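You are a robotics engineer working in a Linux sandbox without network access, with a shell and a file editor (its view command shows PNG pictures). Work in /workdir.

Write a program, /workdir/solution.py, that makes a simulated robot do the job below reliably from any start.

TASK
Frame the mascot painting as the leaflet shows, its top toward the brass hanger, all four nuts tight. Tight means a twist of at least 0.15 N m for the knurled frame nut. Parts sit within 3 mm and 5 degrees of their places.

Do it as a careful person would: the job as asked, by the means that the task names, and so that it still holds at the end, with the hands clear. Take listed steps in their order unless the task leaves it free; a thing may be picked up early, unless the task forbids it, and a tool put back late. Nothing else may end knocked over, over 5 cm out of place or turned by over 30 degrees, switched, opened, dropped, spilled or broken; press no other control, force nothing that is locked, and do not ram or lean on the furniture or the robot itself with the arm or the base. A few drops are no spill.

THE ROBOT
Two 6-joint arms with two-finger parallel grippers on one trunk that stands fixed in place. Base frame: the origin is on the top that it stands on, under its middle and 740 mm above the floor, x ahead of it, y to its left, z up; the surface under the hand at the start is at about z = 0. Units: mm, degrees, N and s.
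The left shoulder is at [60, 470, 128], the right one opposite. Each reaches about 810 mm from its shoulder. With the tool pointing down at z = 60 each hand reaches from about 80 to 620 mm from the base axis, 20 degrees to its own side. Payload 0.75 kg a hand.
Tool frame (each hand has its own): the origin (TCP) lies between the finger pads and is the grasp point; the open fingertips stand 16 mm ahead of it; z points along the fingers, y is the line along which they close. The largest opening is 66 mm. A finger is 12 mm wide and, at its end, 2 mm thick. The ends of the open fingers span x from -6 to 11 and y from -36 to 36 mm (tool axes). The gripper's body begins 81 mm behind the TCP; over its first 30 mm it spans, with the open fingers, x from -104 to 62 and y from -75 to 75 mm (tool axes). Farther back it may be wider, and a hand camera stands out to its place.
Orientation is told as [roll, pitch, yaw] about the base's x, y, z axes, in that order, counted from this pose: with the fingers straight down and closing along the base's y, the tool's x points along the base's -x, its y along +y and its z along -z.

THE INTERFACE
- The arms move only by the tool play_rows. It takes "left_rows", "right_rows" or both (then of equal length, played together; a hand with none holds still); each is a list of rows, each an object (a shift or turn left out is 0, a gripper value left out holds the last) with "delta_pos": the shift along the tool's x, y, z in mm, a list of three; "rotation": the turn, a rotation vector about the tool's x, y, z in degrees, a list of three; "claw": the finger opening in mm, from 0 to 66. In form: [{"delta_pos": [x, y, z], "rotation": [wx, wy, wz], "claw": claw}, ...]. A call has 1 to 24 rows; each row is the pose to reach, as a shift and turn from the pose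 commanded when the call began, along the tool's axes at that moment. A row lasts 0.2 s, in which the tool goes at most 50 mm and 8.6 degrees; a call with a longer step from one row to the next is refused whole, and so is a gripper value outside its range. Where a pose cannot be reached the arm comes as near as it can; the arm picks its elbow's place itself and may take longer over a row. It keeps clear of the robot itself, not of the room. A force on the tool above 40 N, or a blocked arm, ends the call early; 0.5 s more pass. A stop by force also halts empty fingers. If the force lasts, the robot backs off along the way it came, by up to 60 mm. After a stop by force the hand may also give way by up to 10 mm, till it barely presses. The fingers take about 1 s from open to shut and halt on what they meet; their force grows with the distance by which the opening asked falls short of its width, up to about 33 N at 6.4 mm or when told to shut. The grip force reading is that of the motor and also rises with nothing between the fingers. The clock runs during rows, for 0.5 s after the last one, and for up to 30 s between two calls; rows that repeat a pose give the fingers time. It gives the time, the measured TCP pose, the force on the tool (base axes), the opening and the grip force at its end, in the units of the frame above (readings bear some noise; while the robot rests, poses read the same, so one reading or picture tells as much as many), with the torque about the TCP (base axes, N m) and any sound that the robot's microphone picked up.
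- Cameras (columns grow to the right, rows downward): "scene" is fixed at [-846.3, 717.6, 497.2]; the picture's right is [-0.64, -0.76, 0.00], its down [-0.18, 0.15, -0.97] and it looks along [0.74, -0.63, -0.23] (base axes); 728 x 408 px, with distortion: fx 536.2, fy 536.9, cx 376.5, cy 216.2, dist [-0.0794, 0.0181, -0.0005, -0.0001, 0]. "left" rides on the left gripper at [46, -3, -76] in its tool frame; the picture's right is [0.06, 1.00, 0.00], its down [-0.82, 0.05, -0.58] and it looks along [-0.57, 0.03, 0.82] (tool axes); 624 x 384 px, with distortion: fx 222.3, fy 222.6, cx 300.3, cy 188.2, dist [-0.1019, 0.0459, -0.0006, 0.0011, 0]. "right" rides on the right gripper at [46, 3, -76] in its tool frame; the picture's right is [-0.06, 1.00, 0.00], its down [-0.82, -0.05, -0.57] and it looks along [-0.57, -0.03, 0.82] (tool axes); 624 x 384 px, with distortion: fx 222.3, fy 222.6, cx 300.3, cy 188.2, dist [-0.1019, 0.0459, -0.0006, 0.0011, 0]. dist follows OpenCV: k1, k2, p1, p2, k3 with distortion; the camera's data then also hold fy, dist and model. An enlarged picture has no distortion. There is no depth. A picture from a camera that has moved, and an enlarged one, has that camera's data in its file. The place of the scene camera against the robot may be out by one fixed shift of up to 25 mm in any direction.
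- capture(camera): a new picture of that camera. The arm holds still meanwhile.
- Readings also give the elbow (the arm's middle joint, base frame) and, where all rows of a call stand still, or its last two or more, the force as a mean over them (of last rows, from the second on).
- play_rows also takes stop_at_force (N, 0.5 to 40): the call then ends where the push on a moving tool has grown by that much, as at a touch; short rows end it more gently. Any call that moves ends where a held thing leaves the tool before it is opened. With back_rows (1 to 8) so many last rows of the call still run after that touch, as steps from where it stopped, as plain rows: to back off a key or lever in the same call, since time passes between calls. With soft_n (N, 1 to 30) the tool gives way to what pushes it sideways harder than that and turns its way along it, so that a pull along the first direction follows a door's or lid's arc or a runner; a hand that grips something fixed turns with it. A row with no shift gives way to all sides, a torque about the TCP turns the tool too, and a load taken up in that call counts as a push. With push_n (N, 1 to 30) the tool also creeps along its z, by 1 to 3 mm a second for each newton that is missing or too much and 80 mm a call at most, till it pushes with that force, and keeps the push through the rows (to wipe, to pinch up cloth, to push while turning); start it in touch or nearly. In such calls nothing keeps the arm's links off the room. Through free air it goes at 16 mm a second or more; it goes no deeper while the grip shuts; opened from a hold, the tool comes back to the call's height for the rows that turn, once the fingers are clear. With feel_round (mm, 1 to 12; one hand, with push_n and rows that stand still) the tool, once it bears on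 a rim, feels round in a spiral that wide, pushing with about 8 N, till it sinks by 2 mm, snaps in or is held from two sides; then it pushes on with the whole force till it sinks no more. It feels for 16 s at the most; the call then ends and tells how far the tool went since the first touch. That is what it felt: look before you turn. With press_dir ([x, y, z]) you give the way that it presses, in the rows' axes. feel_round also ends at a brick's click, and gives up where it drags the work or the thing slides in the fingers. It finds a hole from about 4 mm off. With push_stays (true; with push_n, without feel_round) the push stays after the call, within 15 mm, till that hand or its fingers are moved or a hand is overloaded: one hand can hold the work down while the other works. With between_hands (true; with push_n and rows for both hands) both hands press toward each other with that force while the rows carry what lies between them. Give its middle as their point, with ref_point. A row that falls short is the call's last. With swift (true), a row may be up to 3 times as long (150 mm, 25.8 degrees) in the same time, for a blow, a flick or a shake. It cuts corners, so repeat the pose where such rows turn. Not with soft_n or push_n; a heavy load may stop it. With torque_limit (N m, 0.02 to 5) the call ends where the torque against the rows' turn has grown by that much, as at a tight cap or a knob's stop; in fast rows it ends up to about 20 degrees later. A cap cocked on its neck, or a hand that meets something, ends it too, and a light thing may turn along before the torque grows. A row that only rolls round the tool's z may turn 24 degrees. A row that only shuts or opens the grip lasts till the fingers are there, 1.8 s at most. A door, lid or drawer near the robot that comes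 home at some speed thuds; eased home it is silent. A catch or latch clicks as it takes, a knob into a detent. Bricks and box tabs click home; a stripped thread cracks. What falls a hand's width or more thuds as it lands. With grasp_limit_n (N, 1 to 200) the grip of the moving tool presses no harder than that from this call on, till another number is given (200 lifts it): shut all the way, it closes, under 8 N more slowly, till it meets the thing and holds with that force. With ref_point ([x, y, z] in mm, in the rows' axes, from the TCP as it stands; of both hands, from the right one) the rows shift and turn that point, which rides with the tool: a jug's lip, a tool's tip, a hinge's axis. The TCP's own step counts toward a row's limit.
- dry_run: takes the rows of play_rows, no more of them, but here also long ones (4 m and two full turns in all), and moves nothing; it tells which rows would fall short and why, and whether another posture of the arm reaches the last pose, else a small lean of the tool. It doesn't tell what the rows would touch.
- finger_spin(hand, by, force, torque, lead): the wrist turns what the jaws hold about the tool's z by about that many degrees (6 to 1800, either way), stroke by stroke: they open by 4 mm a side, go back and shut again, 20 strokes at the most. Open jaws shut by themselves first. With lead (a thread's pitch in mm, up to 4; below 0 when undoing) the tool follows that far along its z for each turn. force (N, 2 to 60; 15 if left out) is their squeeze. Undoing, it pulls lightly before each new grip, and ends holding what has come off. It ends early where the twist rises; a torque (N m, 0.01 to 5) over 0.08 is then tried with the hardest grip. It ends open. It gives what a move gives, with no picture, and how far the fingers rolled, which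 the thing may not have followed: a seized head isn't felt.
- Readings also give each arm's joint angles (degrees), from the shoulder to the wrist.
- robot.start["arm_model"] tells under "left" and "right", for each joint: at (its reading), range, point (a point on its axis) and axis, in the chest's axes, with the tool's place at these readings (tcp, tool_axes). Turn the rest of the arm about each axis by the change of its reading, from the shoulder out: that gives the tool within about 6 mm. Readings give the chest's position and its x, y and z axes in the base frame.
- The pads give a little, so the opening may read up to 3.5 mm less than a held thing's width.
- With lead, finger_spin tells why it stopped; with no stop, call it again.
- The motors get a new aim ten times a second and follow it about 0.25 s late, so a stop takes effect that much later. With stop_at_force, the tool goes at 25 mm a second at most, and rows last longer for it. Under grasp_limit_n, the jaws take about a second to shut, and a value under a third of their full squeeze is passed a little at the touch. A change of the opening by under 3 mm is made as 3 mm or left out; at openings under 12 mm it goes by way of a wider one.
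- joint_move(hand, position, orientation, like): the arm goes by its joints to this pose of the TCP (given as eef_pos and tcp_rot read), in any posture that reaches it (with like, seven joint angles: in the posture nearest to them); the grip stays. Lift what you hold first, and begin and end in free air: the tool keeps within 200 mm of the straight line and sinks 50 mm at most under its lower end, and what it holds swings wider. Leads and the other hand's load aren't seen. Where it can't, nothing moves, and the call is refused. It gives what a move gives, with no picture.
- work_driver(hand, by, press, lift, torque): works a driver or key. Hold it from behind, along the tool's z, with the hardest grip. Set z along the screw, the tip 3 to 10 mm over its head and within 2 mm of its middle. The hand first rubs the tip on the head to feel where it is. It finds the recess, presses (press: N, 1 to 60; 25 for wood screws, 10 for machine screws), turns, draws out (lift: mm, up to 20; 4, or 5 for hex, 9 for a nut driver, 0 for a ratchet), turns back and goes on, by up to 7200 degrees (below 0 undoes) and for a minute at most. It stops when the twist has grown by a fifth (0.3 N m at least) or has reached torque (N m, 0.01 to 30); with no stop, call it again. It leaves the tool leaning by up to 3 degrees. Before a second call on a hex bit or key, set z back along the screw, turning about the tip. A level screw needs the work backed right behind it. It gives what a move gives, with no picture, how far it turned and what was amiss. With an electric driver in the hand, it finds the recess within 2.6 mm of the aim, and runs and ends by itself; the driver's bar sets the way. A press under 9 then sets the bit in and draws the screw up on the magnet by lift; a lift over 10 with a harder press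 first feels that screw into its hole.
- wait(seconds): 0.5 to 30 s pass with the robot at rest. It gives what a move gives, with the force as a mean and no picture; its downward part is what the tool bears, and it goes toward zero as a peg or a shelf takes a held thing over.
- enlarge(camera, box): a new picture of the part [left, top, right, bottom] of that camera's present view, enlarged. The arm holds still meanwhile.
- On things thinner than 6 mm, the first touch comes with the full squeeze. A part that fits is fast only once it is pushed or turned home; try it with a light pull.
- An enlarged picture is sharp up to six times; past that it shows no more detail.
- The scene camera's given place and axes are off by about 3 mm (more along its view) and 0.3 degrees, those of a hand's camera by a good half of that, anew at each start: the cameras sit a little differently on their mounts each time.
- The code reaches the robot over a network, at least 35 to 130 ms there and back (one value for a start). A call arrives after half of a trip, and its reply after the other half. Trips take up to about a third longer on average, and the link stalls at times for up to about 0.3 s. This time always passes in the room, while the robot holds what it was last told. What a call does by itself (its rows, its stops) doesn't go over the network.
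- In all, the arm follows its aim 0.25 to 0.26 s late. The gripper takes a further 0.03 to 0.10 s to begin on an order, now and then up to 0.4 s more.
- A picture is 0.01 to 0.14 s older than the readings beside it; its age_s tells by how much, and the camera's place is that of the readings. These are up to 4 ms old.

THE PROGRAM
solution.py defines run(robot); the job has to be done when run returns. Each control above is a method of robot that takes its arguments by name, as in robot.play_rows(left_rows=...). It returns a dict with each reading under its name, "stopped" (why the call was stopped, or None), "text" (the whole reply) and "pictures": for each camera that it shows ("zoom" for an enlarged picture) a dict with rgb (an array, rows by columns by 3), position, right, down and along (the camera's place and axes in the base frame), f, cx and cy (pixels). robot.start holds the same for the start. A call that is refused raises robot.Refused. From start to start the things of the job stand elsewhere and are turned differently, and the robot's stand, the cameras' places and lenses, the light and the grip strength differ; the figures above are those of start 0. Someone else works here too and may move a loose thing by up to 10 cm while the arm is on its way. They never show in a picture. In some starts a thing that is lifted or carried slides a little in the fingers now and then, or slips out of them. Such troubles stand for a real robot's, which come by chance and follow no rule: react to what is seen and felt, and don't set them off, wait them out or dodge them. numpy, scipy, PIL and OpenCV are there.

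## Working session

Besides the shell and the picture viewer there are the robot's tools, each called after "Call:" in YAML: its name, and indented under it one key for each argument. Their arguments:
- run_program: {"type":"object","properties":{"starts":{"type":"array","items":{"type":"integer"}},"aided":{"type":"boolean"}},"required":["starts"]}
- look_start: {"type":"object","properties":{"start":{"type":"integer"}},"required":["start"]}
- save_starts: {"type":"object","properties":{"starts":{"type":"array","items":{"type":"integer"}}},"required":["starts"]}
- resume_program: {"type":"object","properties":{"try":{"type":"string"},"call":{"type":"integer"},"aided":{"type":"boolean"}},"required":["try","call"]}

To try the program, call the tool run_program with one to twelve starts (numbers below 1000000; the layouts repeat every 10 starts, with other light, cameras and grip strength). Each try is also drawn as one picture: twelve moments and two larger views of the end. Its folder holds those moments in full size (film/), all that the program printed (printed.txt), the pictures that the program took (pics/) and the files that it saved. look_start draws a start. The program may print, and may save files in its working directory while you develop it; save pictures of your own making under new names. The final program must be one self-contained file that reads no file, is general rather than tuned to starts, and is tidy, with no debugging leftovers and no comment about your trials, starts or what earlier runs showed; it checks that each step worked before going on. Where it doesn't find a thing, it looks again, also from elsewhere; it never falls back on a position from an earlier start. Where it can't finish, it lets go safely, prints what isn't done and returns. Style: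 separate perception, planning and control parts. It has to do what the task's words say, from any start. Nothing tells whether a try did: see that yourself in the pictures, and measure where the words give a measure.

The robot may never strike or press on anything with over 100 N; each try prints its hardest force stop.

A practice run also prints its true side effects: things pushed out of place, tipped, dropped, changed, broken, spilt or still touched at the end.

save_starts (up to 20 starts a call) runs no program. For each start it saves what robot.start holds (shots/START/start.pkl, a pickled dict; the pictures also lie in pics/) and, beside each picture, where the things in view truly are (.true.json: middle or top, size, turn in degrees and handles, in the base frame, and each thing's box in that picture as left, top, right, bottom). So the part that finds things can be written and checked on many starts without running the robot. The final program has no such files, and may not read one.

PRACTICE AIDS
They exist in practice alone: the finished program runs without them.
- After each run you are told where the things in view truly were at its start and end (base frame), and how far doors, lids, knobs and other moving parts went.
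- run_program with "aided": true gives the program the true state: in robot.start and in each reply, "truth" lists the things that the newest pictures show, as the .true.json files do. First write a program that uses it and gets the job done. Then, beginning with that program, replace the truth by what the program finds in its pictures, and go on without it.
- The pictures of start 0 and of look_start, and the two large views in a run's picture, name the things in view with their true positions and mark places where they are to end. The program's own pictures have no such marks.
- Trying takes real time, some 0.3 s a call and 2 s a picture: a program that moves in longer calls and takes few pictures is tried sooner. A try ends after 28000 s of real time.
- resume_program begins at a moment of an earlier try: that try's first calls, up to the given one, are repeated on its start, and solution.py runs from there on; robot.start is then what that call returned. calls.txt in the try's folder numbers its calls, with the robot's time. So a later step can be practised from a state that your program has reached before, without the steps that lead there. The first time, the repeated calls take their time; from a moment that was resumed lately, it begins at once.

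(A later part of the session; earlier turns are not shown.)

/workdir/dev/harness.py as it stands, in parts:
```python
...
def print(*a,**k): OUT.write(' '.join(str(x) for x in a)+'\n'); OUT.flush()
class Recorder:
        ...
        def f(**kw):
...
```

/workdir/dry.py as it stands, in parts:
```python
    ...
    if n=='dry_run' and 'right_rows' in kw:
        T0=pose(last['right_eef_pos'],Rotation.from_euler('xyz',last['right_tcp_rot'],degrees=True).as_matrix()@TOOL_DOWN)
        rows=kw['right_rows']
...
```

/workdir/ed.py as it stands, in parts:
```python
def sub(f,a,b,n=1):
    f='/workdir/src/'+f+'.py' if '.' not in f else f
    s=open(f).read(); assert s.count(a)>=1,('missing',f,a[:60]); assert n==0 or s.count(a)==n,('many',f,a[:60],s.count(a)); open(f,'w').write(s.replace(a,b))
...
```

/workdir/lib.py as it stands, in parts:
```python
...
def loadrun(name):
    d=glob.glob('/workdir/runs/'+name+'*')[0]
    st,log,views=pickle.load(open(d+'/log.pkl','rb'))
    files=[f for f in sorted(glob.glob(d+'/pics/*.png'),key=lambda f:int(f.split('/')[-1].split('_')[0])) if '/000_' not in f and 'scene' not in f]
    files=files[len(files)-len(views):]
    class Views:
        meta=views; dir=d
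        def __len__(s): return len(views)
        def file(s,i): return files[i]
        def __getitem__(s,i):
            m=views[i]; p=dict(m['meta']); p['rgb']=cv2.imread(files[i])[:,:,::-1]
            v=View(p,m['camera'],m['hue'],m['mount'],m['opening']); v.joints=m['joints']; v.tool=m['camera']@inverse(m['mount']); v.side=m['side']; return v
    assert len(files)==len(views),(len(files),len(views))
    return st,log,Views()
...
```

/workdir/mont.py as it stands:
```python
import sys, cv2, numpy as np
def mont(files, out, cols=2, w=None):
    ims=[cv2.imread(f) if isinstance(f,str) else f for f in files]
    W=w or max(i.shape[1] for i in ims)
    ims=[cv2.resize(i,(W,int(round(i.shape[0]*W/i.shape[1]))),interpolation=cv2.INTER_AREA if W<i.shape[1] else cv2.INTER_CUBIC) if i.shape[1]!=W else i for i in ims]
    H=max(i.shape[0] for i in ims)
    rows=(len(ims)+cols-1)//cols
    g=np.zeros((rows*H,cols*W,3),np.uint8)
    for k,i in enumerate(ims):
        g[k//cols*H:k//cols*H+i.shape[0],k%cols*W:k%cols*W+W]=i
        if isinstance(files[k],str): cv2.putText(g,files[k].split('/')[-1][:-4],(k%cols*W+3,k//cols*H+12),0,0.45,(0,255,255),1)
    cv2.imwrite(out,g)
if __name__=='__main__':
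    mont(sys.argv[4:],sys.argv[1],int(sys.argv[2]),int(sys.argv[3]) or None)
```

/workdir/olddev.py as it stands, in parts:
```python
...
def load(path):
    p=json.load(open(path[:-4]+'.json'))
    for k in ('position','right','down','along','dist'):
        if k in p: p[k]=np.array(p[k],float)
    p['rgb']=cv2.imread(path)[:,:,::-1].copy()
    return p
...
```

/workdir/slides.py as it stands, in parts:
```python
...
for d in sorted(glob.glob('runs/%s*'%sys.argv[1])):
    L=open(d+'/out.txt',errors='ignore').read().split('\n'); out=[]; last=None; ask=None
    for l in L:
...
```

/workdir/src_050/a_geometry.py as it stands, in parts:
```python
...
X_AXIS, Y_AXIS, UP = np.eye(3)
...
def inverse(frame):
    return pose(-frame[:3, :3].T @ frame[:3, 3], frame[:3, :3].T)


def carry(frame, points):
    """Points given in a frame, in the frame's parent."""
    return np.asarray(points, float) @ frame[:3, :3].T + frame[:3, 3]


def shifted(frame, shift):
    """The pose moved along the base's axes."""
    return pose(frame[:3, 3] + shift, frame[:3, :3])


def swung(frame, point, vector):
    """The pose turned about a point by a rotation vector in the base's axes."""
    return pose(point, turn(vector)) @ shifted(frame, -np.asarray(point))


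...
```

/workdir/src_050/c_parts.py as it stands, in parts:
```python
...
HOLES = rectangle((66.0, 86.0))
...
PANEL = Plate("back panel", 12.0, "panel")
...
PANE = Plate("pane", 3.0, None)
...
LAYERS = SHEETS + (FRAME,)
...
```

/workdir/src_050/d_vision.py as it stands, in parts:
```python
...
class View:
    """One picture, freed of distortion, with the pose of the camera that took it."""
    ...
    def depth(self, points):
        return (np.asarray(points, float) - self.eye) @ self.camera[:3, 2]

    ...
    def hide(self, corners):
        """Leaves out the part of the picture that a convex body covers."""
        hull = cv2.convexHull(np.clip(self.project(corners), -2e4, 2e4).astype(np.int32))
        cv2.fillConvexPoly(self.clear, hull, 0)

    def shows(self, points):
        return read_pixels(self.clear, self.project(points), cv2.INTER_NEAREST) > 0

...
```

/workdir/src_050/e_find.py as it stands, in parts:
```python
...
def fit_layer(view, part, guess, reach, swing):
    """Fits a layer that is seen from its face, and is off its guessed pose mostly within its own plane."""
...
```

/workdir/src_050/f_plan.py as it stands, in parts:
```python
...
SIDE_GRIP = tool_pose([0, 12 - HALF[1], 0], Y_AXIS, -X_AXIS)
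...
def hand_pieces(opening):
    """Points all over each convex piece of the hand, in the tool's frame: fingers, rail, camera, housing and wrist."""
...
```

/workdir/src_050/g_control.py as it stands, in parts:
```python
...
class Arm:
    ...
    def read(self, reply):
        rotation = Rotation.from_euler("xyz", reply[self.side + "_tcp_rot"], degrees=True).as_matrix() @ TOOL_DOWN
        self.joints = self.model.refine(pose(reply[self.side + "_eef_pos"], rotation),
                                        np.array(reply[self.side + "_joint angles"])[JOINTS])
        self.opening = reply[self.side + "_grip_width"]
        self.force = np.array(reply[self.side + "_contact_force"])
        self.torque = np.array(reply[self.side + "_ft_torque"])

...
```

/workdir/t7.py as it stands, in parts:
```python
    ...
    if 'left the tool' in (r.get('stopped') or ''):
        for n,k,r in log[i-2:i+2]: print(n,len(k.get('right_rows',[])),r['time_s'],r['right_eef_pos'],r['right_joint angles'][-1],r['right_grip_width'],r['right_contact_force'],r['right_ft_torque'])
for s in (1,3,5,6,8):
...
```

```bash
cd /workdir && cat src/f_plan.py src/g_control.py
```

```text
# ======================================================================================
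# Planning
# ======================================================================================

WRIST_LENGTH = 200.0
FINGERTIPS = np.array([0, 0, 16.0])
PADS = np.array([2.5, 0, 0])
# Grips, as the tool's pose in the part's frame.
TOP_GRIP = tool_pose([HALF[0] - 12, 0, 0], -X_AXIS, Y_AXIS)
SIDE_GRIP = tool_pose([0, 12 - HALF[1], 0], Y_AXIS, -X_AXIS)
FRAME_GRIPS = [flat_pose([0, 0, 0], bar) @ down_pose([along, FRAME_BAR / 2 - HALF[0 if bar % 180 else 1], 11], flip)
               for along, flip, bar in product((0, -30, 30), (0, 180), (0, 90, -90, 180))]
FRAME_GRIP = FRAME_GRIPS[0]
FRAME_OPENING, NUT_OPENING = 46.0, 30.0
FRAME_SHAPE = np.vstack([rectangle(HALF), rectangle_edges(HALF, 14).middle, rectangle_edges(FRAME.window, 14).middle])
# Height of the tool while it turns a nut: the fingertips stay just off the frame.
TURNING_LEVEL = STACK_TOP + 2.5 + FINGERTIPS[2]
# Where a nut is set down on the pane, in the panel's frame.
NUT_REST = np.array([-15, -10, seat_height(FRAME) + NUT_HEIGHT / 2 - PANEL_MIDDLE])
# Where the tool stands, counted from a stud's top, so that its camera sees the stud past a held nut.
STUD_SIGHT = pose([-17, 0, -40])
# Pose of a sheet while it goes from the left hand to the right one.
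MEETING = tool_pose([200, 0, 305], -X_AXIS, [0, 1, 1])
# Poses, counted from the table under the panel, from which the hands look at it for calibration.
RIGHT_SIGHTS = [down_pose([-40, -35, 230]), down_pose([0, -60, 180], 90), down_pose([40, -40, 220], 170),
                down_pose([0, -190, 250], 90, -25), tool_pose([-20, -130, 190], [0, 1, -0.6], -X_AXIS),
                tool_pose([-30, -130, 140], [0, 1, -0.15], -X_AXIS), tool_pose([-10, -130, 230], [0, 1, -0.9], -X_AXIS)]
LEFT_SIGHTS = [down_pose([-45, 40, 240]), down_pose([0, 50, 230], -90), down_pose([40, 40, 230], -170),
               down_pose([50, 130, 290], -115, -20), tool_pose([0, 110, 286], [0, -1, -2], -X_AXIS)]


def straight_path(model, joints, goals, shift, angle):
    """Joint readings along straight lines through the goals, in steps of at most `shift` and `angle`;
    None where the arm can't follow."""
    path, first = [], model.true_pose(joints)
    for last in goals:
        way, swing = last[:3, 3] - first[:3, 3], turn_of(last[:3, :3] @ first[:3, :3].T)
        count = int(np.ceil(max(np.linalg.norm(way) / shift, np.linalg.norm(swing) / angle, 1e-3)))
        for part in np.arange(1, count + 1) / count:
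            reached = model.joints_for(pose(first[:3, 3] + part * way, turn(part * swing) @ first[:3, :3]), joints)
            if reached is None or np.abs(reached - joints).max() > 45:
                return None
            joints = reached
            path.append(joints)
        first = last
    return path


def joint_path(model, first, last, shift, angle):
    """Joint readings on a straight line between two postures, in steps that the tool can make in a row."""
    fine = [model.read_pose(joints) for joints in np.linspace(first, last, 13)]
    steps = np.array([step_between(a, b) for a, b in zip(fine, fine[1:])])
    count = 12 * max(np.linalg.norm(steps[:, :3], axis=1).max() / shift, np.linalg.norm(steps[:, 3:], axis=1).max() / angle)
    return list(np.linspace(first, last, int(count) + 2)[1:])


def free_path(model, first, last, shift, angle):
    """The same, but swinging wide where the hand would come close to the robot's mast."""
    def clearance(path):
        return Room().clearance([model.true_pose(joints) for joints in path], NUT_OPENING)

    def wide(joints):
        tool = model.true_pose(joints)
        goal = shifted(tool, max(190 - tool[0, 3], 0) * X_AXIS + 20 * UP)
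        return [joints] + (straight_path(model, joints, [goal], shift, angle) or [])

    direct = joint_path(model, first, last, shift, angle)
    if clearance(direct) > min(25, clearance([first, last]) - 1):
        return direct
    out, back = wide(first), wide(last)
    return max(direct, out + joint_path(model, out[-1], back[-1], shift, angle) + back[::-1], key=clearance)


def posture_for(model, goal):
    """Joint readings for a tool that points more or less down, or None."""
    reach = carry(goal, [0, 0, -WRIST_LENGTH]) - model.points[1]
    swing = np.degrees(np.arctan2(reach[1], reach[0]) - np.arctan2(-model.axes[1][0], model.axes[1][1]))
    seed = np.array([(model.rest[0] + swing * model.axes[0][2] + 180) % 360 - 180, 10, 100, 0, 70, 0])
    tool, _, axes = model.chain(seed)
    seed[5] = np.degrees(np.arctan2(np.cross(tool[:3, 0], goal[:3, 0]) @ axes[5], tool[:3, 0] @ goal[:3, 0]))
    found = model.solve(goal, seed)
    return None if found is None else model.joints_for(goal, (found + 180) % 360 - 180)


def upright_posture(model, place):
    """Joint readings for a tool that points straight down, with its camera on the arm's own side."""
    joints = posture_for(model, down_pose(place, -90 * np.sign(model.points[0, 1])))
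    require(joints is not None, f"{np.round(place)} is out of reach")
    return joints


def reaches_well(model, place):
    """Whether an upright tool gets to a place with the elbow still well bent."""
    with suppress(Failure):
        return upright_posture(model, place)[2] > 25
    return False


@cache
def hand_pieces(opening):
    """Points all over each convex piece of the hand, in the tool's frame: fingers, rail, camera, housing and wrist."""
    finger = []
    for z in np.r_[16:-46:-5, -55, -70]:
        wide = np.interp(z, [-70, -55, -45, 16], [20, 28, 28, 6])
        thick = np.interp(z, [-45, -24, 16], [27, 21, 2])
        finger.append(PADS + lattice(np.linspace(-wide, wide, 2 + int(wide / 3.5)), opening / 2 + np.array([0, thick]), z))
    return [np.vstack(finger), np.vstack(finger) * [1, -1, 1],
            lattice([-22, 0, 22], np.linspace(-75, 75, 9), [-76, -101]), lattice([45, 62], [-12, 12], [-74, -90]),
            lattice([-104, -85, -65, -45], [-25, 0, 25], [-95, -118, -140]),
            lattice([-32, 0, 32], [-32, 0, 32], [-130, -160, -190, -225])]


class Room:
    """Obstacles: upright boxes and rods. The robot's own mast and the feet of its arms are always there."""

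    def __init__(self, table=None):
        self.table, self.boxes = table, []
        self.rods = [([0, 0, 0], [0, 0, 35], 47), ([0, 0, 35], [0, 0, 90], 35), ([0, 0, 100], [-75, 0, 600], 22)]
        for y in (-470, 470):
            self.rods.append(([60, y, 0], [60, y, 110], 62))
            for yaw in (0, 45, 90, 135):
                self.add_box(flat_pose([60, y, 0], yaw), (102, 43), 0, 14)

    def add_box(self, frame, half, low, high):
        self.boxes.append((inverse(flat_pose(np.r_[frame[:2, 3], (low + high) / 2], yaw_of(frame))), np.r_[half, (high - low) / 2]))

    def add_frame(self, frame, low, high):
        for sign, axis in product((-1, 1), np.eye(2)):
            half = np.where(axis, FRAME_BAR / 2, HALF)
            self.add_box(frame @ pose(np.r_[sign * (HALF - half), 0]), half, low, high)

    def add_panel(self, panel, riser, top):
        """The panel on its riser, with its hanger, its studs and a rim as high as the stack."""
        bottom = PANEL_TOP - PANEL.thickness
        self.add_box(riser, RISER_HALF, 0, bottom)
        self.add_box(panel, HALF, bottom, PANEL_TOP)
        self.add_box(panel @ pose([HALF[0] + 14, 0, 0]), (14, 14), bottom, PANEL_TOP)
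        self.add_frame(panel, bottom, top)
        for stud in carry(panel, STUD_TOPS):
            self.rods.append((stud - 8 * UP, stud - 2 * UP, NUT_RADIUS))

    def add_nuts(self, places):
        for place in places:
            self.rods.append((place - UP, place + UP, NUT_RADIUS + 1))

    def gaps(self, points):
        """How far each point is from the nearest obstacle; below 0 inside one."""
        gaps = [] if self.table is None else [self.table.gaps(points)]
        for frame, half in self.boxes:
            beyond = np.abs(carry(frame, points)) - half
            gaps.append(np.linalg.norm(np.maximum(beyond, 0), axis=-1) + np.minimum(beyond.max(-1), 0))
        for first, last, radius in self.rods:
            way, offset = np.subtract(last, first), points - np.asarray(first)
            gaps.append(np.linalg.norm(offset - np.clip(offset @ way / (way @ way), 0, 1)[..., None] * way, axis=-1) - radius)
        return np.min(gaps, axis=0)

    def clearance(self, tools, opening):
        hand = np.vstack(hand_pieces(opening))
        return self.gaps(np.vstack([carry(tool, hand) for tool in tools])).min()


def backed(tool, distance):
    """The tool drawn back along its own axis."""
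    return tool @ pose([0, 0, -distance])


def over_studs(panel, part, gap, tilt):
    """Pose of a layer whose holes on the left are `gap` above the studs' tops, its right side raised by `tilt`."""
    far = HOLES[:, 1].max()
    return panel @ pose([0, far, STUD_TOP - PANEL_MIDDLE + gap], turn([-tilt, 0, 0])) @ pose([0, -far, part.thickness / 2])


def beside_studs(panel, part):
    """Pose of a layer that waits above the panel, with the two studs on the left in sight."""
    return over_studs(panel, part, 14, 2) @ pose([0, -45, 0])


def stud_misses(panel, part, layer):
    """Where the lower mouth of each hole of a layer is, counted from the top of its stud."""
    return carry(inverse(panel) @ layer, HOLES - part.thickness / 2 * UP) - STUD_TOPS


def rail_lane(panel):
    """The patch of table that the hand's rail comes down on when it lays a sheet, as an obstacle."""
    return panel @ pose([0, SIDE_GRIP[1, 3] - 88, 0]), (28, 19), 0, 20


def in_lane(panel, points):
    lane, half = rail_lane(panel)[:2]
    return (np.abs(carry(inverse(lane), points))[..., :2] < half).all(-1).any()


def frame_approach(grip):
    return [backed(grip, height) for height in (130, 60, 30, 0)]


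def has_room(model, room, grip):
    """Whether the hand can come down on a bar of the frame."""
    return (np.linalg.norm((grip[:3, 3] - model.points[0])[:2]) > 175 and room.clearance(frame_approach(grip), FRAME_OPENING) > 4
            and posture_for(model, grip) is not None)


def can_lift(model, room, frame, margin):
    """Whether the lying frame can be taken by its right bar and lifted past the panel."""
    return (room.gaps(carry(levelled(frame, PANEL_MIDDLE), FRAME_SHAPE)).min() > 8 + margin
            and all(has_room(model, room, shifted(frame, offset) @ FRAME_GRIP) for offset in circle(margin, 4)))


def can_slide(room, frame, goal):
    points = np.linspace(carry(frame, FRAME_SHAPE), carry(goal, FRAME_SHAPE), 10)
    return room.gaps(points).min() > min(room.gaps(points[0]).min() - 1, 4)


def frame_shifts(model, room, frame, lane):
    """Yields a grip in the lying frame and a pose to slide it to, from which it can be lifted.
    If it has to leave a lane, any other free place will do after those."""
    fenced = deepcopy(room)
    if lane:
        fenced.add_box(*lane)
    goals = [flat_pose(place, yaw) for yaw in (yaw_of(frame), 0, 10)
             for place in free_places(fenced, carry(flat_pose([0, 0, 0], yaw), FRAME_SHAPE), frame[:3, 3], 8)[:200]]
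    goals.sort(key=lambda goal: np.linalg.norm(step_between(frame, goal)))
    goals = [goal for goal in goals if can_slide(room, frame, goal)] or goals
    grips = [grip for grip in FRAME_GRIPS if has_room(model, room, frame @ grip)]
    for goal in chain((goal for goal in goals if can_lift(model, room, goal, 6)), goals if lane else []):
        yield from islice(((grip, goal) for grip in grips if has_room(model, room, goal @ grip)), 3)


def stack_grip(panel):
    """The tool on the right bar of the seated frame."""
    return shifted(seat_of(panel, FRAME), 2.5 * UP) @ FRAME_GRIP


def drift_between(first, second):
    """How far the studs of the panel move from one pose to another."""
    return np.linalg.norm(carry(first, HOLES) - carry(second, HOLES), axis=1).max()


def stack_shifts(riser, nut):
    """Yields poses of the panel on its riser that leave more room round a nut."""
    for distance, side in product((20, 32), (0, -30, 30)):
        yield shifted(riser, distance * turn(side * UP) @ unit((riser[:3, 3] - nut) * [1, 1, 0]))


def nut_grip(yaw, tilt, slant=0, aside=0):
    """The tool, counted from the middle of a standing nut, with its pads on the knurl and its fingertips just
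    off the ground. It leans by `tilt` about the line of closing and by `slant` across that."""
    tool = down_pose([0, 0, 0], yaw, tilt) @ pose(rotation=turn(slant * X_AXIS)) @ pose([aside, 0, 6] - PADS - FINGERTIPS)
    tips = carry(tool, PADS + FINGERTIPS + rectangle((6, NUT_OPENING / 2)))
    return shifted(tool, (1.5 - NUT_HEIGHT / 2 - tips[:, 2].min()) * UP)


def nut_approach(grip):
    """The way down to a grip on a nut."""
    back = backed(grip, 70)
    return [shifted(back, max(150 - back[2, 3], 35) * UP), shifted(back, 30 * UP), back, backed(grip, 30), backed(grip, 12), grip]


def nut_grips(model, room, nut):
    """Yields grips with which the hand can get at a nut, the upright and roomy ones first."""
    body, options = np.vstack(hand_pieces(NUT_OPENING)[2:]), []
    kinds = [(tilt, 0, 0) for tilt in (0, 20, -20, 33, -35, 43, -46, -56)] + list(product([0], (-18, 18), (-3, 3)))
    for (tilt, slant, aside), yaw in product(kinds, range(-180, 180, 10)):
        way = nut_approach(shifted(nut_grip(yaw, tilt, slant, aside), nut))
        if carry(way[-1], body)[:, 2].min() > 5 and room.clearance(way[-1:], NUT_OPENING) > 1:
            gap = room.clearance(way, NUT_OPENING)
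            if gap > 1:
                options.append((min(gap, 9) - 4 * bool(tilt) - abs(tilt) / 25 - abs(slant) / 2 - abs(yaw) / 180, way))
    for _, way in sorted(options, key=lambda option: -option[0]):
        joints = posture_for(model, way[0])
        if joints is not None and abs(joints[5]) < 160 and straight_path(model, joints, way[2:], 40, 10):
            yield shifted(way[-1], -nut)


def free_places(room, shape, near, margin):
    """Places at which the points of `shape` lie clear of all obstacles, the nearest first."""
    offsets = lattice(np.arange(-240, 241, 8), np.arange(-240, 241, 8), 0)
    places = near + offsets[np.argsort(np.linalg.norm(offsets, axis=1))]
    return places[room.gaps(places[:, None] + shape).min(1) > margin]


def roll_range(model, joints):
    """The widest stretch over which the last joint can turn with the hand clear of the robot's mast."""
    room, runs = Room(), [[]]
    for roll in range(-170, 171, 10):
        if room.clearance([model.true_pose(model.rolled(joints, roll))], NUT_OPENING) > 2:
            runs[-1].append(roll)
        else:
            runs.append([])
    run = max(runs, key=len)[1:-1]
    require(len(run) > 7, "there is no room to turn a nut")
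    return run[0], run[-1]


# ======================================================================================
# Control: one arm
# ======================================================================================

ROW_SHIFT, ROW_TURN, CALL_ROWS = 38.0, 6.5, 24
WIDE_OPEN, FREE_AIR = 66.0, 190.0
# How far each joint lags before friction lets it go; the signs keep a shake of all joints small at the tool.
STICK = np.array([0.4, 0.8, -0.65, 0.45, 0.35, 0.5])
DRAG = np.array([0.3, 0.65, 0.55, 0.15, 0.2, 0.33])
SAG = np.array([0.16, 0.2, 0.8, 0.3])


class Arm:
    """Moves one arm. Poses are true ones, as far as its model knows."""

    def __init__(self, robot, side):
        self.robot, self.side = robot, side
        self.model = ArmModel(robot.start, side)
        self.partner = None
        self.hue = TABLE_HUE
        self.lead = np.zeros(6)
        self.way_back = []
        self.read(robot.start)
        self.goal_joints = self.joints
        self.command = self.command_for(self.joints)

    @property
    def tool(self):
        return self.model.true_pose(self.joints)

    @property
    def goal(self):
        return self.model.true_pose(self.goal_joints)

    @property
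    def roll_angle(self):
        return self.model.clockwise * self.joints[5]

    def read(self, reply):
        rotation = Rotation.from_euler("xyz", reply[self.side + "_tcp_rot"], degrees=True).as_matrix() @ TOOL_DOWN
        self.joints = self.model.refine(pose(reply[self.side + "_eef_pos"], rotation),
                                        np.array(reply[self.side + "_joint angles"])[JOINTS])
        self.opening = reply[self.side + "_grip_width"]
        self.force = np.array(reply[self.side + "_contact_force"])
        self.torque = np.array(reply[self.side + "_ft_torque"])

    def ask(self, control, **arguments):
        try:
            return getattr(self.robot, control)(**arguments)
        except self.robot.Refused as refusal:
            raise Failure(f"{control} was refused: {refusal}") from refusal

    def call(self, control, **arguments):
        reply = self.ask(control, **arguments)
        self.read(reply)
        self.partner.read(reply)
        return reply

    def command_for(self, joints):
        """The pose to ask for so that the soft joints come to rest at these readings."""
        return self.model.read_pose(joints + self.lead - np.r_[0, SAG * self.model.weight_torques(joints), 0])

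    def take_over(self):
        """Goes on from where a stop has left the arm."""
        self.goal_joints, self.command = self.joints, self.command_for(self.joints)
        angles = Rotation.from_matrix(self.command[:3, :3] @ TOOL_DOWN).as_euler("xyz", degrees=True)
        with suppress(Failure):
            self.call("joint_move", hand=self.side, position=self.command[:3, 3].tolist(), orientation=angles.tolist(),
                      like=np.insert(self.joints, 2, 0.0).tolist())

    def rows_for(self, path, claw=None):
        steps = [step_between(self.command, self.command_for(joints)).tolist() for joints in path]
        fingers = {} if claw is None else {"claw": float(claw)}
        return {self.side + "_rows": [dict(delta_pos=six[:3], rotation=six[3:], **fingers) for six in steps]}

    def play(self, path, claw=None, **options):
        """Plays joint readings, one a row. True if a torque limit has ended that."""
        for first in range(0, len(path), CALL_ROWS):
            part = path[first:first + CALL_ROWS]
            reply = self.call("play_rows", **self.rows_for(part, claw), **options)
            self.goal_joints, self.command = part[-1], self.command_for(part[-1])
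            if reply["stopped"] or "out of reach" in reply["text"]:
                trace("STOP", self.tool[:3, 3], reply["stopped"], [line for line in reply["text"].split("\n") if "out of reach" in line])
                self.take_over()
                why = reply["stopped"] or "out of reach"
                if "torque grew" in why:
                    return True
                if "left the tool" in why:
                    self.way_back = []
                raise Failure(f"the {self.side} arm was stopped: {why}")
        return False

    def can_reach(self, way, claw, spare=6):
        """Whether the robot would let the hand go down through poses, with room to spare round the last two."""
        goals = way + [shifted(goal, offset) for goal in way[-2:] for offset in circle(spare, 6)]
        path = [posture_for(self.model, goal) for goal in goals]
        with suppress(Failure):
            require(all(joints is not None for joints in path), "no posture reaches that far")
            rolling = np.linspace(self.goal_joints, np.r_[self.goal_joints[:5], path[0][5]], 4)[1:]
            return "fall short" not in self.ask("dry_run", **self.rows_for([*rolling, *path], claw))["text"]
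        return False

    def follow(self, path, **options):
        """Plays a path with each joint asked ahead by its drag, and leaves the joints slack at the end."""
        last, lean, pushed = self.goal_joints, np.zeros(6), []
        for joints in path:
            lean = np.clip(lean + (joints - last) / 0.2, -1, 1)
            pushed.append(joints + lean * DRAG)
            last = joints
        return self.play(pushed + [pushed[-1], last], **options)

    def move(self, *goals, pace=ROW_SHIFT, **options):
        """Goes through poses along straight lines, by at most `pace` mm a row."""
        path = straight_path(self.model, self.goal_joints, goals, pace, min(ROW_TURN, pace / 3))
        if path is None:
            raise Failure(f"the {self.side} arm can't reach {np.round(goals[-1][:3, 3])}")
        return self.follow(path, **options)

    def travel(self, goal, **options):
        """Goes by the joints, through free air, to a pose that points more or less down."""
        joints = posture_for(self.model, goal)
        if joints is None:
            raise Failure(f"the {self.side} arm can't reach {np.round(goal[:3, 3])}")
        return self.follow(free_path(self.model, self.goal_joints, joints, ROW_SHIFT, ROW_TURN), **options)

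    def settle(self, within):
        """Shakes the joints free of friction and learns their lag, till the tool is that near to its goal."""
        goal = self.goal_joints
        for gain in (0.8, 0.5):
            self.play([goal + STICK * size * (-1) ** k for k, size in enumerate(np.linspace(2.0, 0.6, 8))] + [goal])
            self.lead = self.lead + gain * (goal - self.joints)
            if np.linalg.norm((self.tool - self.goal)[:3, 3]) < within:
                break

    def centre(self, points, within, tries=12):
        """Nudges the joints toward their goal till points of the tool stand that near to theirs, seen from above."""
        goal = self.goal_joints
        for attempt in range(tries):
            miss = carry(self.tool, points) - carry(self.goal, points)
            if np.linalg.norm(miss * [1, 1, 0.3], axis=-1).max() < within * (1 + attempt / tries):
                return True
            error = goal - self.joints
            self.lead = np.clip(self.lead + 0.4 * error, -1.5, 1.5)
            push = 0.7 * DRAG * np.clip(error / 0.25, -1, 1)
            self.play([goal + push, goal + push, goal])
        return False

    def raised(self, joints, point, height):
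        """The joints with a point of the tool raised by the shoulder alone."""
        return joints + np.eye(6)[1] * height / self.model.slope(joints, point)[2, 1]

    def poise(self, contact, points, gap, within):
        """Goes to where lower() by `gap` will bring the tool to the contact pose."""
        joints = self.model.joints_for(contact, self.goal_joints)
        if joints is None:
            raise Failure(f"the {self.side} arm can't reach {np.round(contact[:3, 3])}")
        self.move(self.model.true_pose(self.raised(joints, np.mean(points, 0), gap)), pace=10)
        return self.centre(points, within)

    def lower(self, point, drop, pace=1.5):
        """Lowers a point of the tool by the shoulder alone, so that friction keeps the other joints where
        they are. What stops it early is pressed with about a newton for each millimetre that is missing."""
        first = self.goal_joints
        return self.follow(list(np.linspace(first, self.raised(first, point, -drop), 2 + int(abs(drop) / pace))[1:]))

    def stir(self, radius):
        """Goes twice round a small level circle, and back to its middle."""
        ring = circle(radius, 8)
        self.move(*(shifted(self.goal, offset) for offset in np.vstack([ring, 0.6 * ring, np.zeros(3)])))

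    def roll(self, angle, pace=23.0, **options):
        """Turns the last joint alone, to the given angle."""
        first, last = self.goal_joints, self.model.rolled(self.goal_joints, angle)
        return self.play(list(np.linspace(first, last, 2 + int(abs(last[5] - first[5]) / pace))[1:]), **options)

    def swing(self, point, angle, pace, **options):
        """Turns the upright hand clockwise about a point of the tool, by `pace` degrees a row."""
        axis = carry(self.goal, point)
        return self.move(*(swung(self.goal, axis, -part * UP) for part in np.arange(pace, angle, pace)), **options)

    def twist(self, point, angle):
        """The same by one small step. Gives the torque that stands against it then."""
        joints = self.model.joints_for(swung(self.goal, carry(self.goal, point), -angle * UP), self.goal_joints)
        require(joints is not None, f"the {self.side} wrist can't turn any further")
        self.play([joints])
        return self.torque[2]

    def grip(self, claw):
        self.call("play_rows", **{self.side + "_rows": [{"claw": float(claw)}]})
        if claw:
            self.way_back = []
        return self.opening

    def withdraw(self):
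        """Draws the hand back along its fingers, and up into free air."""
        if self.goal[2, 3] < FREE_AIR - 5:
            back = backed(self.goal, 45)
            self.move(back, shifted(back, max(FREE_AIR - back[2, 3], 0) * UP), pace=18)

    def let_go(self):
        """Sets what the hand carries down where it was taken, opens and withdraws."""
        with suppress(Failure):
            if self.way_back and self.opening > 1:
                self.move(shifted(self.goal, max(self.way_back[0][2, 3] - self.goal[2, 3], 0) * UP), pace=10)
                if self.way_back[0][2, 2] < -0.5:
                    self.travel(self.way_back[0])
                self.move(*self.way_back, pace=8)
        if self.opening < WIDE_OPEN - 20:
            self.grip(max(self.opening + 8, NUT_OPENING))
        self.withdraw()

    def park(self):
        place = down_pose([130, 270 * np.sign(self.model.points[0, 1]), 330])
        if self.opening < WIDE_OPEN - 3 or np.abs(step_between(self.goal, place)).max() > 12:
            self.travel(place, claw=WIDE_OPEN)

    def view_of(self, picture):
        joints = self.model.refine(camera_pose(picture) @ inverse(self.model.read_mount), self.joints)
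        view = View(picture, self.model.true_pose(joints) @ self.model.mount(), self.hue, self.model.mount(), self.opening)
        view.joints = joints
        for piece in hand_pieces(self.partner.opening):
            if view.depth(carry(self.partner.tool, piece)).min() > 20:
                view.hide(carry(self.partner.tool, piece))
        return view

    def look(self):
        return self.view_of(self.ask("capture", camera=self.side)["pictures"][self.side])

    def zoom(self, points):
        """An enlarged picture that takes in the given points."""
        lens = self.model.lens
        local = carry(inverse(self.tool @ self.model.mount()), points)
        pixels = cv2.projectPoints(local, np.zeros(3), np.zeros(3), lens["matrix"], lens["dist"])[0][:, 0]
        size = np.minimum(np.max(np.ptp(pixels, axis=0) / lens["size"]), 1) * lens["size"]
        corner = np.clip((pixels.min(0) + pixels.max(0) - size) / 2, 0, lens["size"] - size)
        window = np.round(np.r_[corner, corner + size]).astype(int).tolist()
        return self.view_of(self.ask("enlarge", camera=self.side, box=window)["pictures"]["zoom"])
```

```bash
cd /workdir && cat > paneset.py <<'E'
exec(open('lib.py').read())
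import re
# (run, view, guess?, truth) of all pane sightings
for d in sorted(glob.glob('runs/04[08]_*')+glob.glob('runs/050_*')):
    L=open(d+'/out.txt',errors='ignore').read().split('\n')
    try: a=[i for i,l in enumerate(L) if l.startswith('CHECKPOINT mount')][0]; b=[i for i,l in enumerate(L) if l.startswith('CHECKPOINT pane')][0]
    except IndexError: continue
    st,log,V=pickle.load(open(d+'/log.pkl','rb')); o=[]
    for l in L[a:b]:
        if l.startswith('layer'):
            n=int(l.split()[1]); q=float(l.split()[2]); t=[t for t in log[V[n]['call']-1][2]['truth'] if 'pane' in t['name'] and 'panel' not in t['name']]
            s=[float(x) for x in re.findall(r'-?\d+\.?\d*',l.split('[')[1])]
            o.append('%d:%.2f(%.0f,%.0f)t%s'%(n,q,s[2],s[3],t[0]['tilt'] if t else '?'))
    print(d[5:].replace('_start','_'),*o)
E
python3 paneset.py; python3 - <<'E'
import pickle
st,log,V=pickle.load(open('/workdir/runs/050_start118/log.pkl','rb'))
for n in (56,59,60,61): print([(t['centre'],t['yaw'],t['tilt'],t['foot_top_z']) for t in log[V[n]['call']-1][2]['truth'] if 'pane' in t['name']])
E
```

```text
040_0 63:0.73(-2,-1)t3 66:0.74(2,2)t2 67:0.71(-0,-0)t1 68:0.69(3,2)t0 69:0.71(1,-0)t3 70:0.86(-1,0)t0
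040_1 64:0.78(-3,-0)t3 67:0.69(0,0)t1 68:0.71(-0,0)t1 69:0.73(0,-1)t2 70:0.82(-2,0)t0
040_2 66:0.67(-2,-1)t3 69:0.72(1,1)t1 70:0.72(-0,0)t3 71:0.63(0,-0)t5 72:0.79(-1,0)t0
040_3 63:0.73(-3,-2)t4 66:0.65(1,0)t2 67:0.74(-1,-0)t1 68:0.64(1,0)t1 69:0.62(0,1)t0 70:0.79(-1,-0)t0
040_4 63:0.64(-3,-2)t4 66:0.70(1,1)t1 67:0.64(1,1)t0 68:0.76(-1,-0)t2 69:0.82(-2,-0)t0
040_5 65:0.67(-3,-1)t3 68:0.56(1,1)t2 69:0.66(1,-0)t1 70:0.61(1,-0)t2 71:0.85(-2,-0)t0
040_6 63:0.65(-3,-1)t4 66:0.61(-0,-0)t0 67:0.57(-1,0)t1 68:0.61(-4,-3)t2 69:0.65(0,0)t3 70:0.84(-1,0)t0
040_7 63:0.75(-2,-0)t3 66:0.57(0,-0)t1 67:0.56(0,-0)t2 68:0.62(2,-1)t0 69:0.58(-11,-8)t4 70:0.57(-9,-7)t4 71:0.66(-1,0)t3 72:0.62(-0,0)t3 73:0.66(0,-0)t0 74:0.62(0,-0)t0 75:0.66(0,0)t0 76:0.72(-1,-1)t4 79:0.60(2,0)t3 80:0.65(-0,-0)t2 81:0.70(-0,-0)t2 82:0.59(-0,1)t2 83:0.84(-2,-0)t0
040_8 68:0.59(-3,-1)t3 71:0.61(1,0)t1 72:0.62(-0,0)t2 73:0.57(-3,-1)t1 74:0.60(2,1)t1 75:0.71(1,-0)t3 76:0.85(-2,0)t0
040_9 65:0.64(-2,-1)t4 68:0.70(1,1)t1 69:0.68(0,0)t0 70:0.63(1,-0)t2 71:0.83(-2,0)t0
048_100 56:0.68(-2,-1)t3 59:0.64(2,2)t2 60:0.73(1,-1)t1 61:0.60(-2,-0)t0 62:0.61(-6,-4)t2 63:0.58(-0,1)t2 64:0.81(-1,0)t0
048_101 56:0.74(-3,-1)t4 59:0.64(0,0)t2 60:0.65(-0,-0)t3 61:0.66(0,-0)t4 62:0.84(-2,0)t0
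048_102 58:0.60(-1,-1)t4 61:0.65(5,2)t1 62:0.61(-4,-2)t3 63:0.58(0,1)t0 64:0.54(-3,-0)t0 65:0.64(-2,1)t6 66:0.83(-1,0)t0
048_103 56:0.59(-4,-1)t5 59:0.68(0,0)t2 60:0.71(1,1)t2 61:0.63(1,0)t3 62:0.83(-2,0)t0
048_105 56:0.60(0,0)t4 59:0.69(-2,-1)t0 60:0.67(-1,0)t1 61:0.64(2,0)t1 62:0.82(-1,0)t0
048_106 51:0.65(-3,-1)t4 54:0.73(0,0)t1 55:0.74(-0,0)t3 56:0.62(0,-0)t5 57:0.82(-1,0)t0
048_107 56:0.80(-3,-1)t4 59:0.66(1,0)t2 60:0.57(0,-0)t2 61:0.58(-2,-1)t3 62:0.62(-0,0)t4 63:0.83(-2,0)t0
048_108 57:0.65(0,1)t3 60:0.57(0,-0)t2 61:0.63(1,1)t2 62:0.70(-0,0)t1 63:0.62(-0,-0)t1 64:0.75(-1,0)t1 65:0.55(-3,-1)t3 66:0.59(-3,-1)t2 67:0.69(0,-0)t4 68:0.86(-2,0)t0
048_109 56:0.67(-2,-1)t5 59:0.64(-3,-1)t3 60:0.67(-0,-0)t3 61:0.58(-1,-1)t4 62:0.84(-1,0)t0
048_110 56:0.76(-1,-1)t3 59:0.68(1,1)t2 60:0.67(-0,-0)t1 61:0.71(0,-0)t2 62:0.85(-2,0)t0
048_111 58:0.75(-3,-1)t3 61:0.67(1,1)t1 62:0.63(0,0)t1 63:0.66(0,-0)t2 64:0.83(-1,0)t0
050_104 56:0.72(-3,-1)t3 59:0.59(1,0)t2 60:0.65(0,0)t2 61:0.65(0,-0)t4 62:0.83(-2,0)t0
050_112 56:0.61(-1,-0)t4 59:0.62(-1,0)t3 60:0.61(1,-0)t3 61:0.67(-0,0)t4 62:0.83(-2,0)t0
050_114 61:0.70(-2,-1)t4 64:0.67(0,-0)t2 65:0.64(0,0)t2 66:0.64(1,0)t4 67:0.86(-2,0)t0
050_115 56:0.64(-2,-1)t4 59:0.66(-1,1)t2 60:0.68(-0,0)t2 61:0.73(2,1)t2 62:0.70(1,-1)t4 63:0.84(-2,0)t0
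050_116 51:0.72(-4,-1)t4 54:0.71(2,1)t0 55:0.70(-1,-0)t3 56:0.62(1,-0)t5 57:0.84(-2,0)t0
050_117 63:0.80(-3,-2)t3 66:0.59(1,1)t0 67:0.65(1,0)t3 68:0.60(0,-0)t5 69:0.84(-1,0)t0
050_118 56:0.68(-4,-1)t4 59:0.56(-5,-3)t2 60:0.57(-2,-1)t1 61:0.58(-5,-4)t1 62:0.88(-2,0)t22
050_119 56:0.61(-1,-1)t4 59:0.73(-0,-0)t2 60:0.71(-1,0)t3 61:0.75(1,1)t4 62:0.82(-2,0)t0
050_120 57:0.70(-2,-1)t3 60:0.71(2,1)t0 61:0.69(0,-0)t3 62:0.71(0,-0)t5 63:0.83(-2,0)t0
050_121 58:0.76(-2,-0)t3 61:0.60(-1,-0)t2 62:0.57(0,-0)t3 63:0.66(0,-0)t4 64:0.84(-2,0)t0
050_128 61:0.59(1,1)t4 64:0.68(6,3)t3 65:0.59(-2,-0)t4 66:0.61(5,3)t1 67:0.56(-2,-0)t1 68:0.63(0,2)t1 69:0.67(-1,-1)t5 70:0.59(-4,-1)t3 71:0.62(-5,-4)t0 72:0.84(-2,0)t0
[([163.0, 5.0, 111.0], -90.0, 4, [101.0, 121.0]), ([174.0, 50.0, 61.0], -90.0, 0, [40.0, 81.0])]
[([163.0, 51.0, 101.0], -90.0, 2, [95.0, 106.0]), ([174.0, 50.0, 61.0], -90.0, 0, [40.0, 81.0])]
[([156.0, 52.0, 99.0], -88.0, 1, [95.0, 103.0]), ([174.0, 50.0, 61.0], -90.0, 0, [40.0, 81.0])]
[([156.0, 52.0, 86.0], -88.0, 1, [83.0, 89.0]), ([174.0, 50.0, 61.0], -90.0, 0, [40.0, 81.0])]
```

```bash
cd /workdir && cat >> lib.py <<'E'

def loadjob(d,name):
    import io
    if 'Job' not in globals(): exec(compile(open('/workdir/src/i_job.py').read(),'i_job','exec'),globals())
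    class U(pickle.Unpickler):
        def persistent_load(s,i):
            if i=='robot': return None
            if i.startswith('plate:'): return [p for p in (PANEL,)+LAYERS if p.name==i[6:]][0]
            return globals()[i[6:]]
    return U(io.BytesIO(pickle.load(open(d+'/ck_%s.pkl'%name,'rb'))[1])).load()
E
cat > paneset.py <<'E'
exec(open('lib.py').read())
out=[]
for d in sorted(glob.glob('runs/04[08]_*')+glob.glob('runs/050_*')):
    L=open(d+'/out.txt',errors='ignore').read().split('\n')
    try: a=[i for i,l in enumerate(L) if l.startswith('CHECKPOINT mount')][0]; b=[i for i,l in enumerate(L) if l.startswith('CHECKPOINT pane')][0]
    except IndexError: continue
    st,log,V=loadrun(d[5:]); job=loadjob(d,'pane'); items=[]
    before=int([l for l in L[:a] if l.startswith('layer')][-1].split()[1])
    for n in [before]+[int(l.split()[1]) for l in L[a:b] if l.startswith('layer')]:
        c=V.meta[n]['call']; T={t['name']:t for t in log[c-1][2]['truth']}
        r=[e[2] for e in log[:c] if isinstance(e[2],dict) and 'right_eef_pos' in e[2] and 'right_joint angles' in e[2]][-1]; job.right.read(r)
        items.append(dict(n=n,meta=V.meta[n],file=V.file(n),tool=job.right.tool,opening=job.right.opening,truth=T.get('clear acrylic pane'),tpanel=T.get('frame back panel')))
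    out.append((d[5:].replace('_start','_'),job.panel,items))
pickle.dump(out,open('paneset.pkl','wb')); print(len(out))
E
python3 paneset.py; cat > pane1.py <<'E'
exec(open('lib.py').read())
D=pickle.load(open('paneset.pkl','rb'))
def pv(it):
    m=it['meta']; p=dict(m['meta']); p['rgb']=cv2.imread(it['file'])[:,:,::-1]
    v=View(p,m['camera'],m['hue'],m['mount'],m['opening'])
    for piece in hand_pieces(it['opening']):
        if v.depth(carry(it['tool'],piece)).min()>20: v.hide(carry(it['tool'],piece))
    return v
if __name__=='__main__' and len(sys.argv)>1 and sys.argv[1]=='g':
    ims=[]
    for name,k in (('050_118',2),('050_128',2),('048_102',3),('040_7',3)):
        v=pv([d for d in D if d[0]==name][0][2][k]); print(v.size)
        s=cv2.GaussianBlur(v.rgb,(0,0),1.2); g=np.sqrt(sum((x**2).sum(2) for x in np.gradient(s,axis=(0,1))))
        ims.append(cv2.applyColorMap(np.clip(np.log2(g+1e-3)*40+40,0,255).astype(np.uint8),cv2.COLORMAP_JET))
    cv2.imwrite('t.png',np.vstack([np.hstack(ims[:2]),np.hstack(ims[2:])]) if len({i.shape for i in ims})==1 else np.vstack([np.hstack([cv2.resize(i,(700,430)) for i in ims[j:j+2]]) for j in (0,2)]))
E
python3 pane1.py g
```

```text
32
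[624 382]
[624 382]
[624 382]
[624 382]
```

View /workdir/t.png

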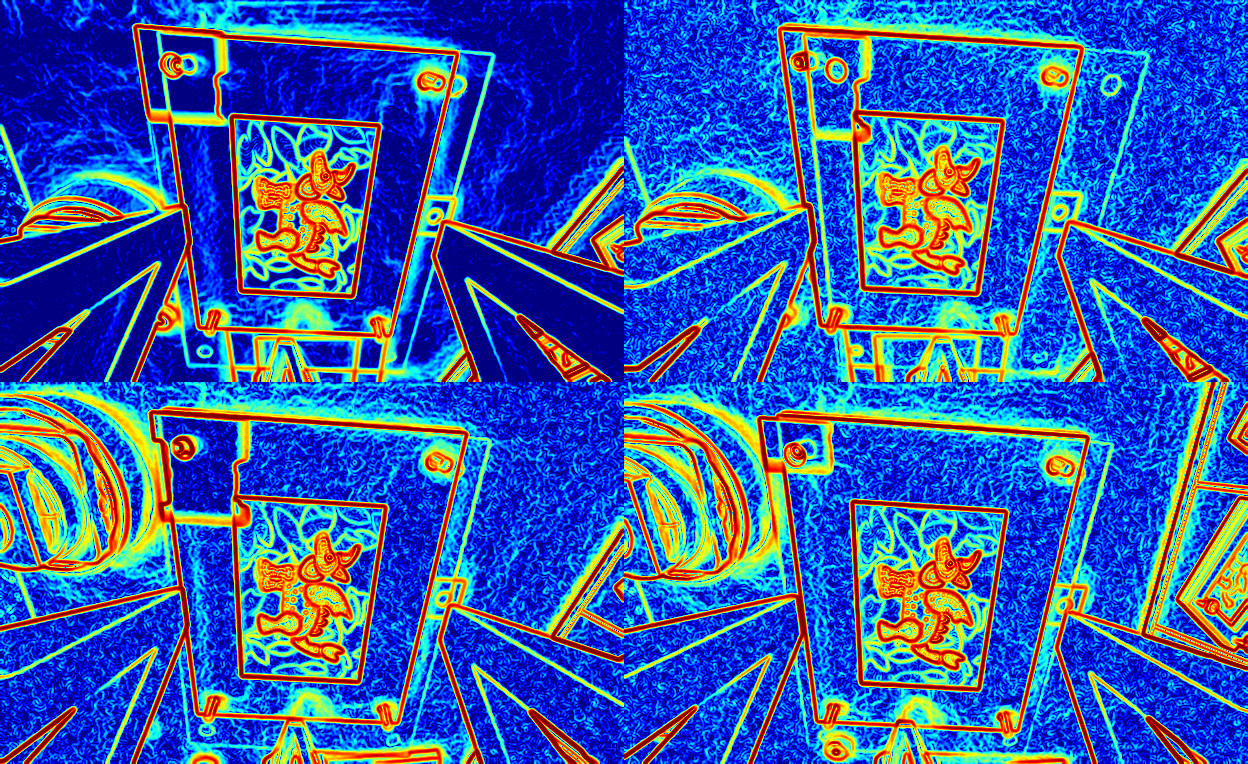

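```bash
cd /workdir && cat ed.py && python3 - <<'E'
exec(open('ed.py').read())
sub('src/d_vision.py','''    def shows(self, points):''','''    def hide_bold_edges(self):
        """Leaves out edges that are too strong to be those of a clear thing."""
        slopes = np.gradient(cv2.GaussianBlur(self.rgb, (0, 0), 1.2), axis=(0, 1))
        bold = np.linalg.norm(np.concatenate(slopes, 2), axis=2) > BOLD
        self.clear[cv2.dilate(bold.astype(np.uint8), np.ones((DIL, DIL), np.uint8)) > 0] = 0

    def shows(self, points):''')
E
cat > pane2.py <<'E'
exec(open('pane1.py').read())
from multiprocessing import Pool
BOLD,DIL=float(sys.argv[1]),int(sys.argv[2])
cv2.setNumThreads(1)
def fit_held(view,part,guess,reach,swing):
    fits=[]
    hinge=carry(guess,[0,HOLES[0,1],0])
    for tilt,lift in product((0,-3,3,-7),(0,-4,4)):
        fits.append(fit_layer(view,part,shifted(swung(guess,hinge,tilt*guess[:3,0]),lift*UP),reach,swing))
        if fits[-1].quality>0.88: break
    return max(fits,key=lambda f:f.matched),len(fits)
def one(e):
    name,panel,items=e; held=inverse(SIDE_GRIP); o=[]
    for k,it in enumerate(items[1:-1]):
        v=pv(it); v.hide_bold_edges(); g=it['tool']@held
        f,n=fit_held(v,PANE,g,*((25,16) if k==0 else (8,4)))
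        held=inverse(it['tool'])@f.frame
        t=np.array(it['truth']['centre'])-np.array(it['tpanel']['centre'])*[1,1,0]+[14,0,0]
        err=f.frame[:3,3]-panel[:3,3]*[1,1,0]-t
        o.append('%.2f/%d#%d(%.0f %.0f %.0f)'%(f.quality,f.matched,n,*err))
    return name+' '+' '.join(o[:6])
with Pool(8) as p: print('\n'.join(p.map(one,D)).replace('-0 ','0 ').replace('-0)','0)').replace('0.','.'))
E
nproc; time OMP_NUM_THREADS=1 python3 pane2.py 13 5
```

```text
def sub(f,a,b,n=1):
    f='/workdir/src/'+f+'.py' if '.' not in f else f
    s=open(f).read(); assert s.count(a)>=1,('missing',f,a[:60]); assert n==0 or s.count(a)==n,('many',f,a[:60],s.count(a)); open(f,'w').write(s.replace(a,b))
def between(f,a,b,new):
    f='/workdir/src/'+f+'.py' if '.' not in f else f
    s=open(f).read(); i=s.index(a); j=len(s) if b is None else s.index(b,i); open(f,'w').write(s[:i]+new+s[j:])
def add(f,new):
    f='/workdir/src/'+f+'.py'; s=open(f).read().rstrip('\n')+'\n'; open(f,'w').write(s+new.rstrip('\n')+'\n\n\n')
2
040_0 .71/47#12(0 -1 -1) .78/43#12(0 0 1) .75/41#12(0 0 0) .90/38#8(1 1 -1) .53/35#12(1 5 -4)
040_1 .60/45#12(4 8 9) .61/45#12(0 2 0) .60/44#12(3 -4 -8) .65/42#9(5 -5 -12)
040_2 .59/46#12(-6 -5 -13) .65/51#12(3 3 -9) .78/51#12(6 2 -20) .54/49#12(7 10 -27)
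040_3 .83/54#12(2 -3 -4) .78/50#12(0 -3 -1) .75/49#12(0 -3 0) .67/41#12(1 -7 -2) .70/43#12(-1 -8 -3)
040_4 .81/50#12(-1 0 -2) .66/37#12(0 2 -1) .64/36#12(0 4 0) 1.00/24#1(0 -1 -1)
040_5 .77/55#12(-1 -1 -2) .61/39#12(0 -3 -1) .62/39#12(0 -4 -2) .58/36#12(4 -5 -11)
040_6 .57/48#12(2 8 6) .67/49#12(-1 4 2) .62/48#12(-3 4 5) .68/43#12(-5 5 11) .72/43#12(-5 2 7)
040_7 .81/52#12(-1 3 0) .70/49#12(-5 7 7) .72/48#12(-2 1 1) .70/48#12(0 -3 -1) .61/42#12(-2 -7 1) .64/41#12(0 -15 -1)
040_8 .72/50#12(-1 0 -2) .70/46#12(-1 2 -1) .62/47#12(3 2 -8) .67/45#12(1 2 -4) .63/46#12(7 -3 -16) .65/47#12(6 -5 -17)
040_9 .60/47#12(1 0 -1) .61/43#12(2 1 -5) .56/42#12(5 -3 -13) .62/41#12(7 -6 -16)
048_100 .62/50#12(6 -1 -14) .61/44#12(10 0 -25) .67/43#12(9 1 -23) .64/46#12(9 4 -25) .66/52#12(10 3 -31) .64/54#12(14 2 -43)
048_101 .65/46#12(-1 2 -2) .60/44#12(-1 4 0) .57/41#12(-1 4 -1) .58/38#12(-1 -2 3)
048_102 .75/54#12(1 1 -1) .64/53#12(4 5 -10) .64/49#12(6 -3 -14) .59/42#12(5 1 -13) .65/43#12(4 4 -9) .75/45#12(4 -4 -9)
048_103 .72/46#12(0 1 -1) .63/47#12(-1 4 1) .61/46#12(-4 4 6) .56/35#5(-1 -1 1)
048_105 .75/60#12(-1 -1 0) .59/41#12(-1 -3 -1) .65/43#12(1 -4 -2) .72/38#12(0 -3 0)
048_106 .79/54#12(0 0 -1) .63/42#12(-3 3 6) .56/42#12(-4 4 9) .59/41#12(-3 5 5)
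048_107 .79/52#12(1 0 -1) .59/42#12(0 5 -1) .77/41#12(1 -1 -1) .74/42#12(0 0 -1) .73/45#12(-1 -3 1)
048_108 .77/54#12(0 -1 -1) .72/58#12(-2 -3 -7) .54/41#12(-1 3 -1) .66/48#12(0 4 -1) .66/49#12(-1 5 0) .63/47#12(1 4 -2)
048_109 .65/46#12(-4 -2 9) .64/47#12(0 6 2) .67/52#12(4 -3 -12) .68/50#12(6 -7 -17)
048_110 .68/39#12(-1 -1 0) .56/38#12(2 2 -6) .64/42#12(5 -3 -13) .59/44#12(6 -4 -15)
048_111 .68/59#12(-1 10 -6) .65/44#12(2 2 -4) .65/48#12(1 -3 -2) .89/33#1(1 -1 -1)
050_104 .79/52#12(-1 1 -1) .57/37#12(-2 -2 2) .58/40#12(-3 -5 4) .66/48#12(-2 -9 1)
050_112 .57/46#12(-6 -11 -12) .60/49#12(-6 -4 -23) .70/48#12(-8 2 -27) .59/45#12(-12 -2 -34)
050_114 .74/49#12(-1 1 -1) .68/45#12(-2 3 2) .57/36#12(-1 3 2) .56/40#12(5 -2 -13)
050_115 .78/54#12(-1 1 -2) .50/41#12(4 2 -11) .61/40#12(4 1 -12) .52/38#12(10 5 -24) .57/44#12(9 5 -24)
050_116 .60/48#12(-1 0 -4) .61/46#12(2 4 -2) .68/50#12(2 4 0) .65/42#12(0 4 4)
050_117 .87/45#12(1 1 -1) .58/45#12(2 4 -4) .64/42#12(0 4 -1) .68/42#12(-1 -1 2)
050_118 .83/52#12(0 0 -2) .56/41#12(2 -4 -9) .66/41#12(0 2 -1) .79/45#12(-1 1 0)
050_119 .63/47#12(3 6 2) .63/48#12(2 -2 -7) .63/49#12(8 -7 -20) .67/58#12(13 -17 -31)
050_120 .61/44#12(-3 13 5) .68/52#12(-2 5 8) .69/44#12(-1 3 6) .69/45#2(0 6 5)
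050_121 .87/58#12(-1 0 -3) .57/38#12(-1 4 -2) .56/40#12(-2 -3 1) .57/38#12(-3 -2 4)
050_128 .75/51#12(0 0 -1) .56/49#12(7 -5 -16) .60/50#12(14 -2 -32) .69/63#12(21 -3 -48) .63/59#12(23 -2 -52) .72/63#12(21 -1 -47)
real	1m43.420s
user	3m18.344s
sys	0m2.268s
```

```bash
cd /workdir && cp src_050/d_vision.py src/d_vision.py && cat > pane3.py <<'E'
exec(open('pane1.py').read())
ims=[]
for name,k in (('050_118',1),('050_128',2),('048_102',3),('040_7',3),('050_112',1),('048_100',4)):
    v=pv([d for d in D if d[0]==name][0][2][k])
    s=cv2.GaussianBlur(v.rgb,(0,0),1.0); f=s@np.float32([-1,.5,.5])
    ims.append(cv2.resize(cv2.applyColorMap(np.clip((f+35)*4,0,255).astype(np.uint8),cv2.COLORMAP_TURBO),(520,318)))
cv2.imwrite('t.png',np.vstack([np.hstack(ims[j:j+3]) for j in (0,3)]))
E
python3 pane3.py
```

```text
(no output)
```

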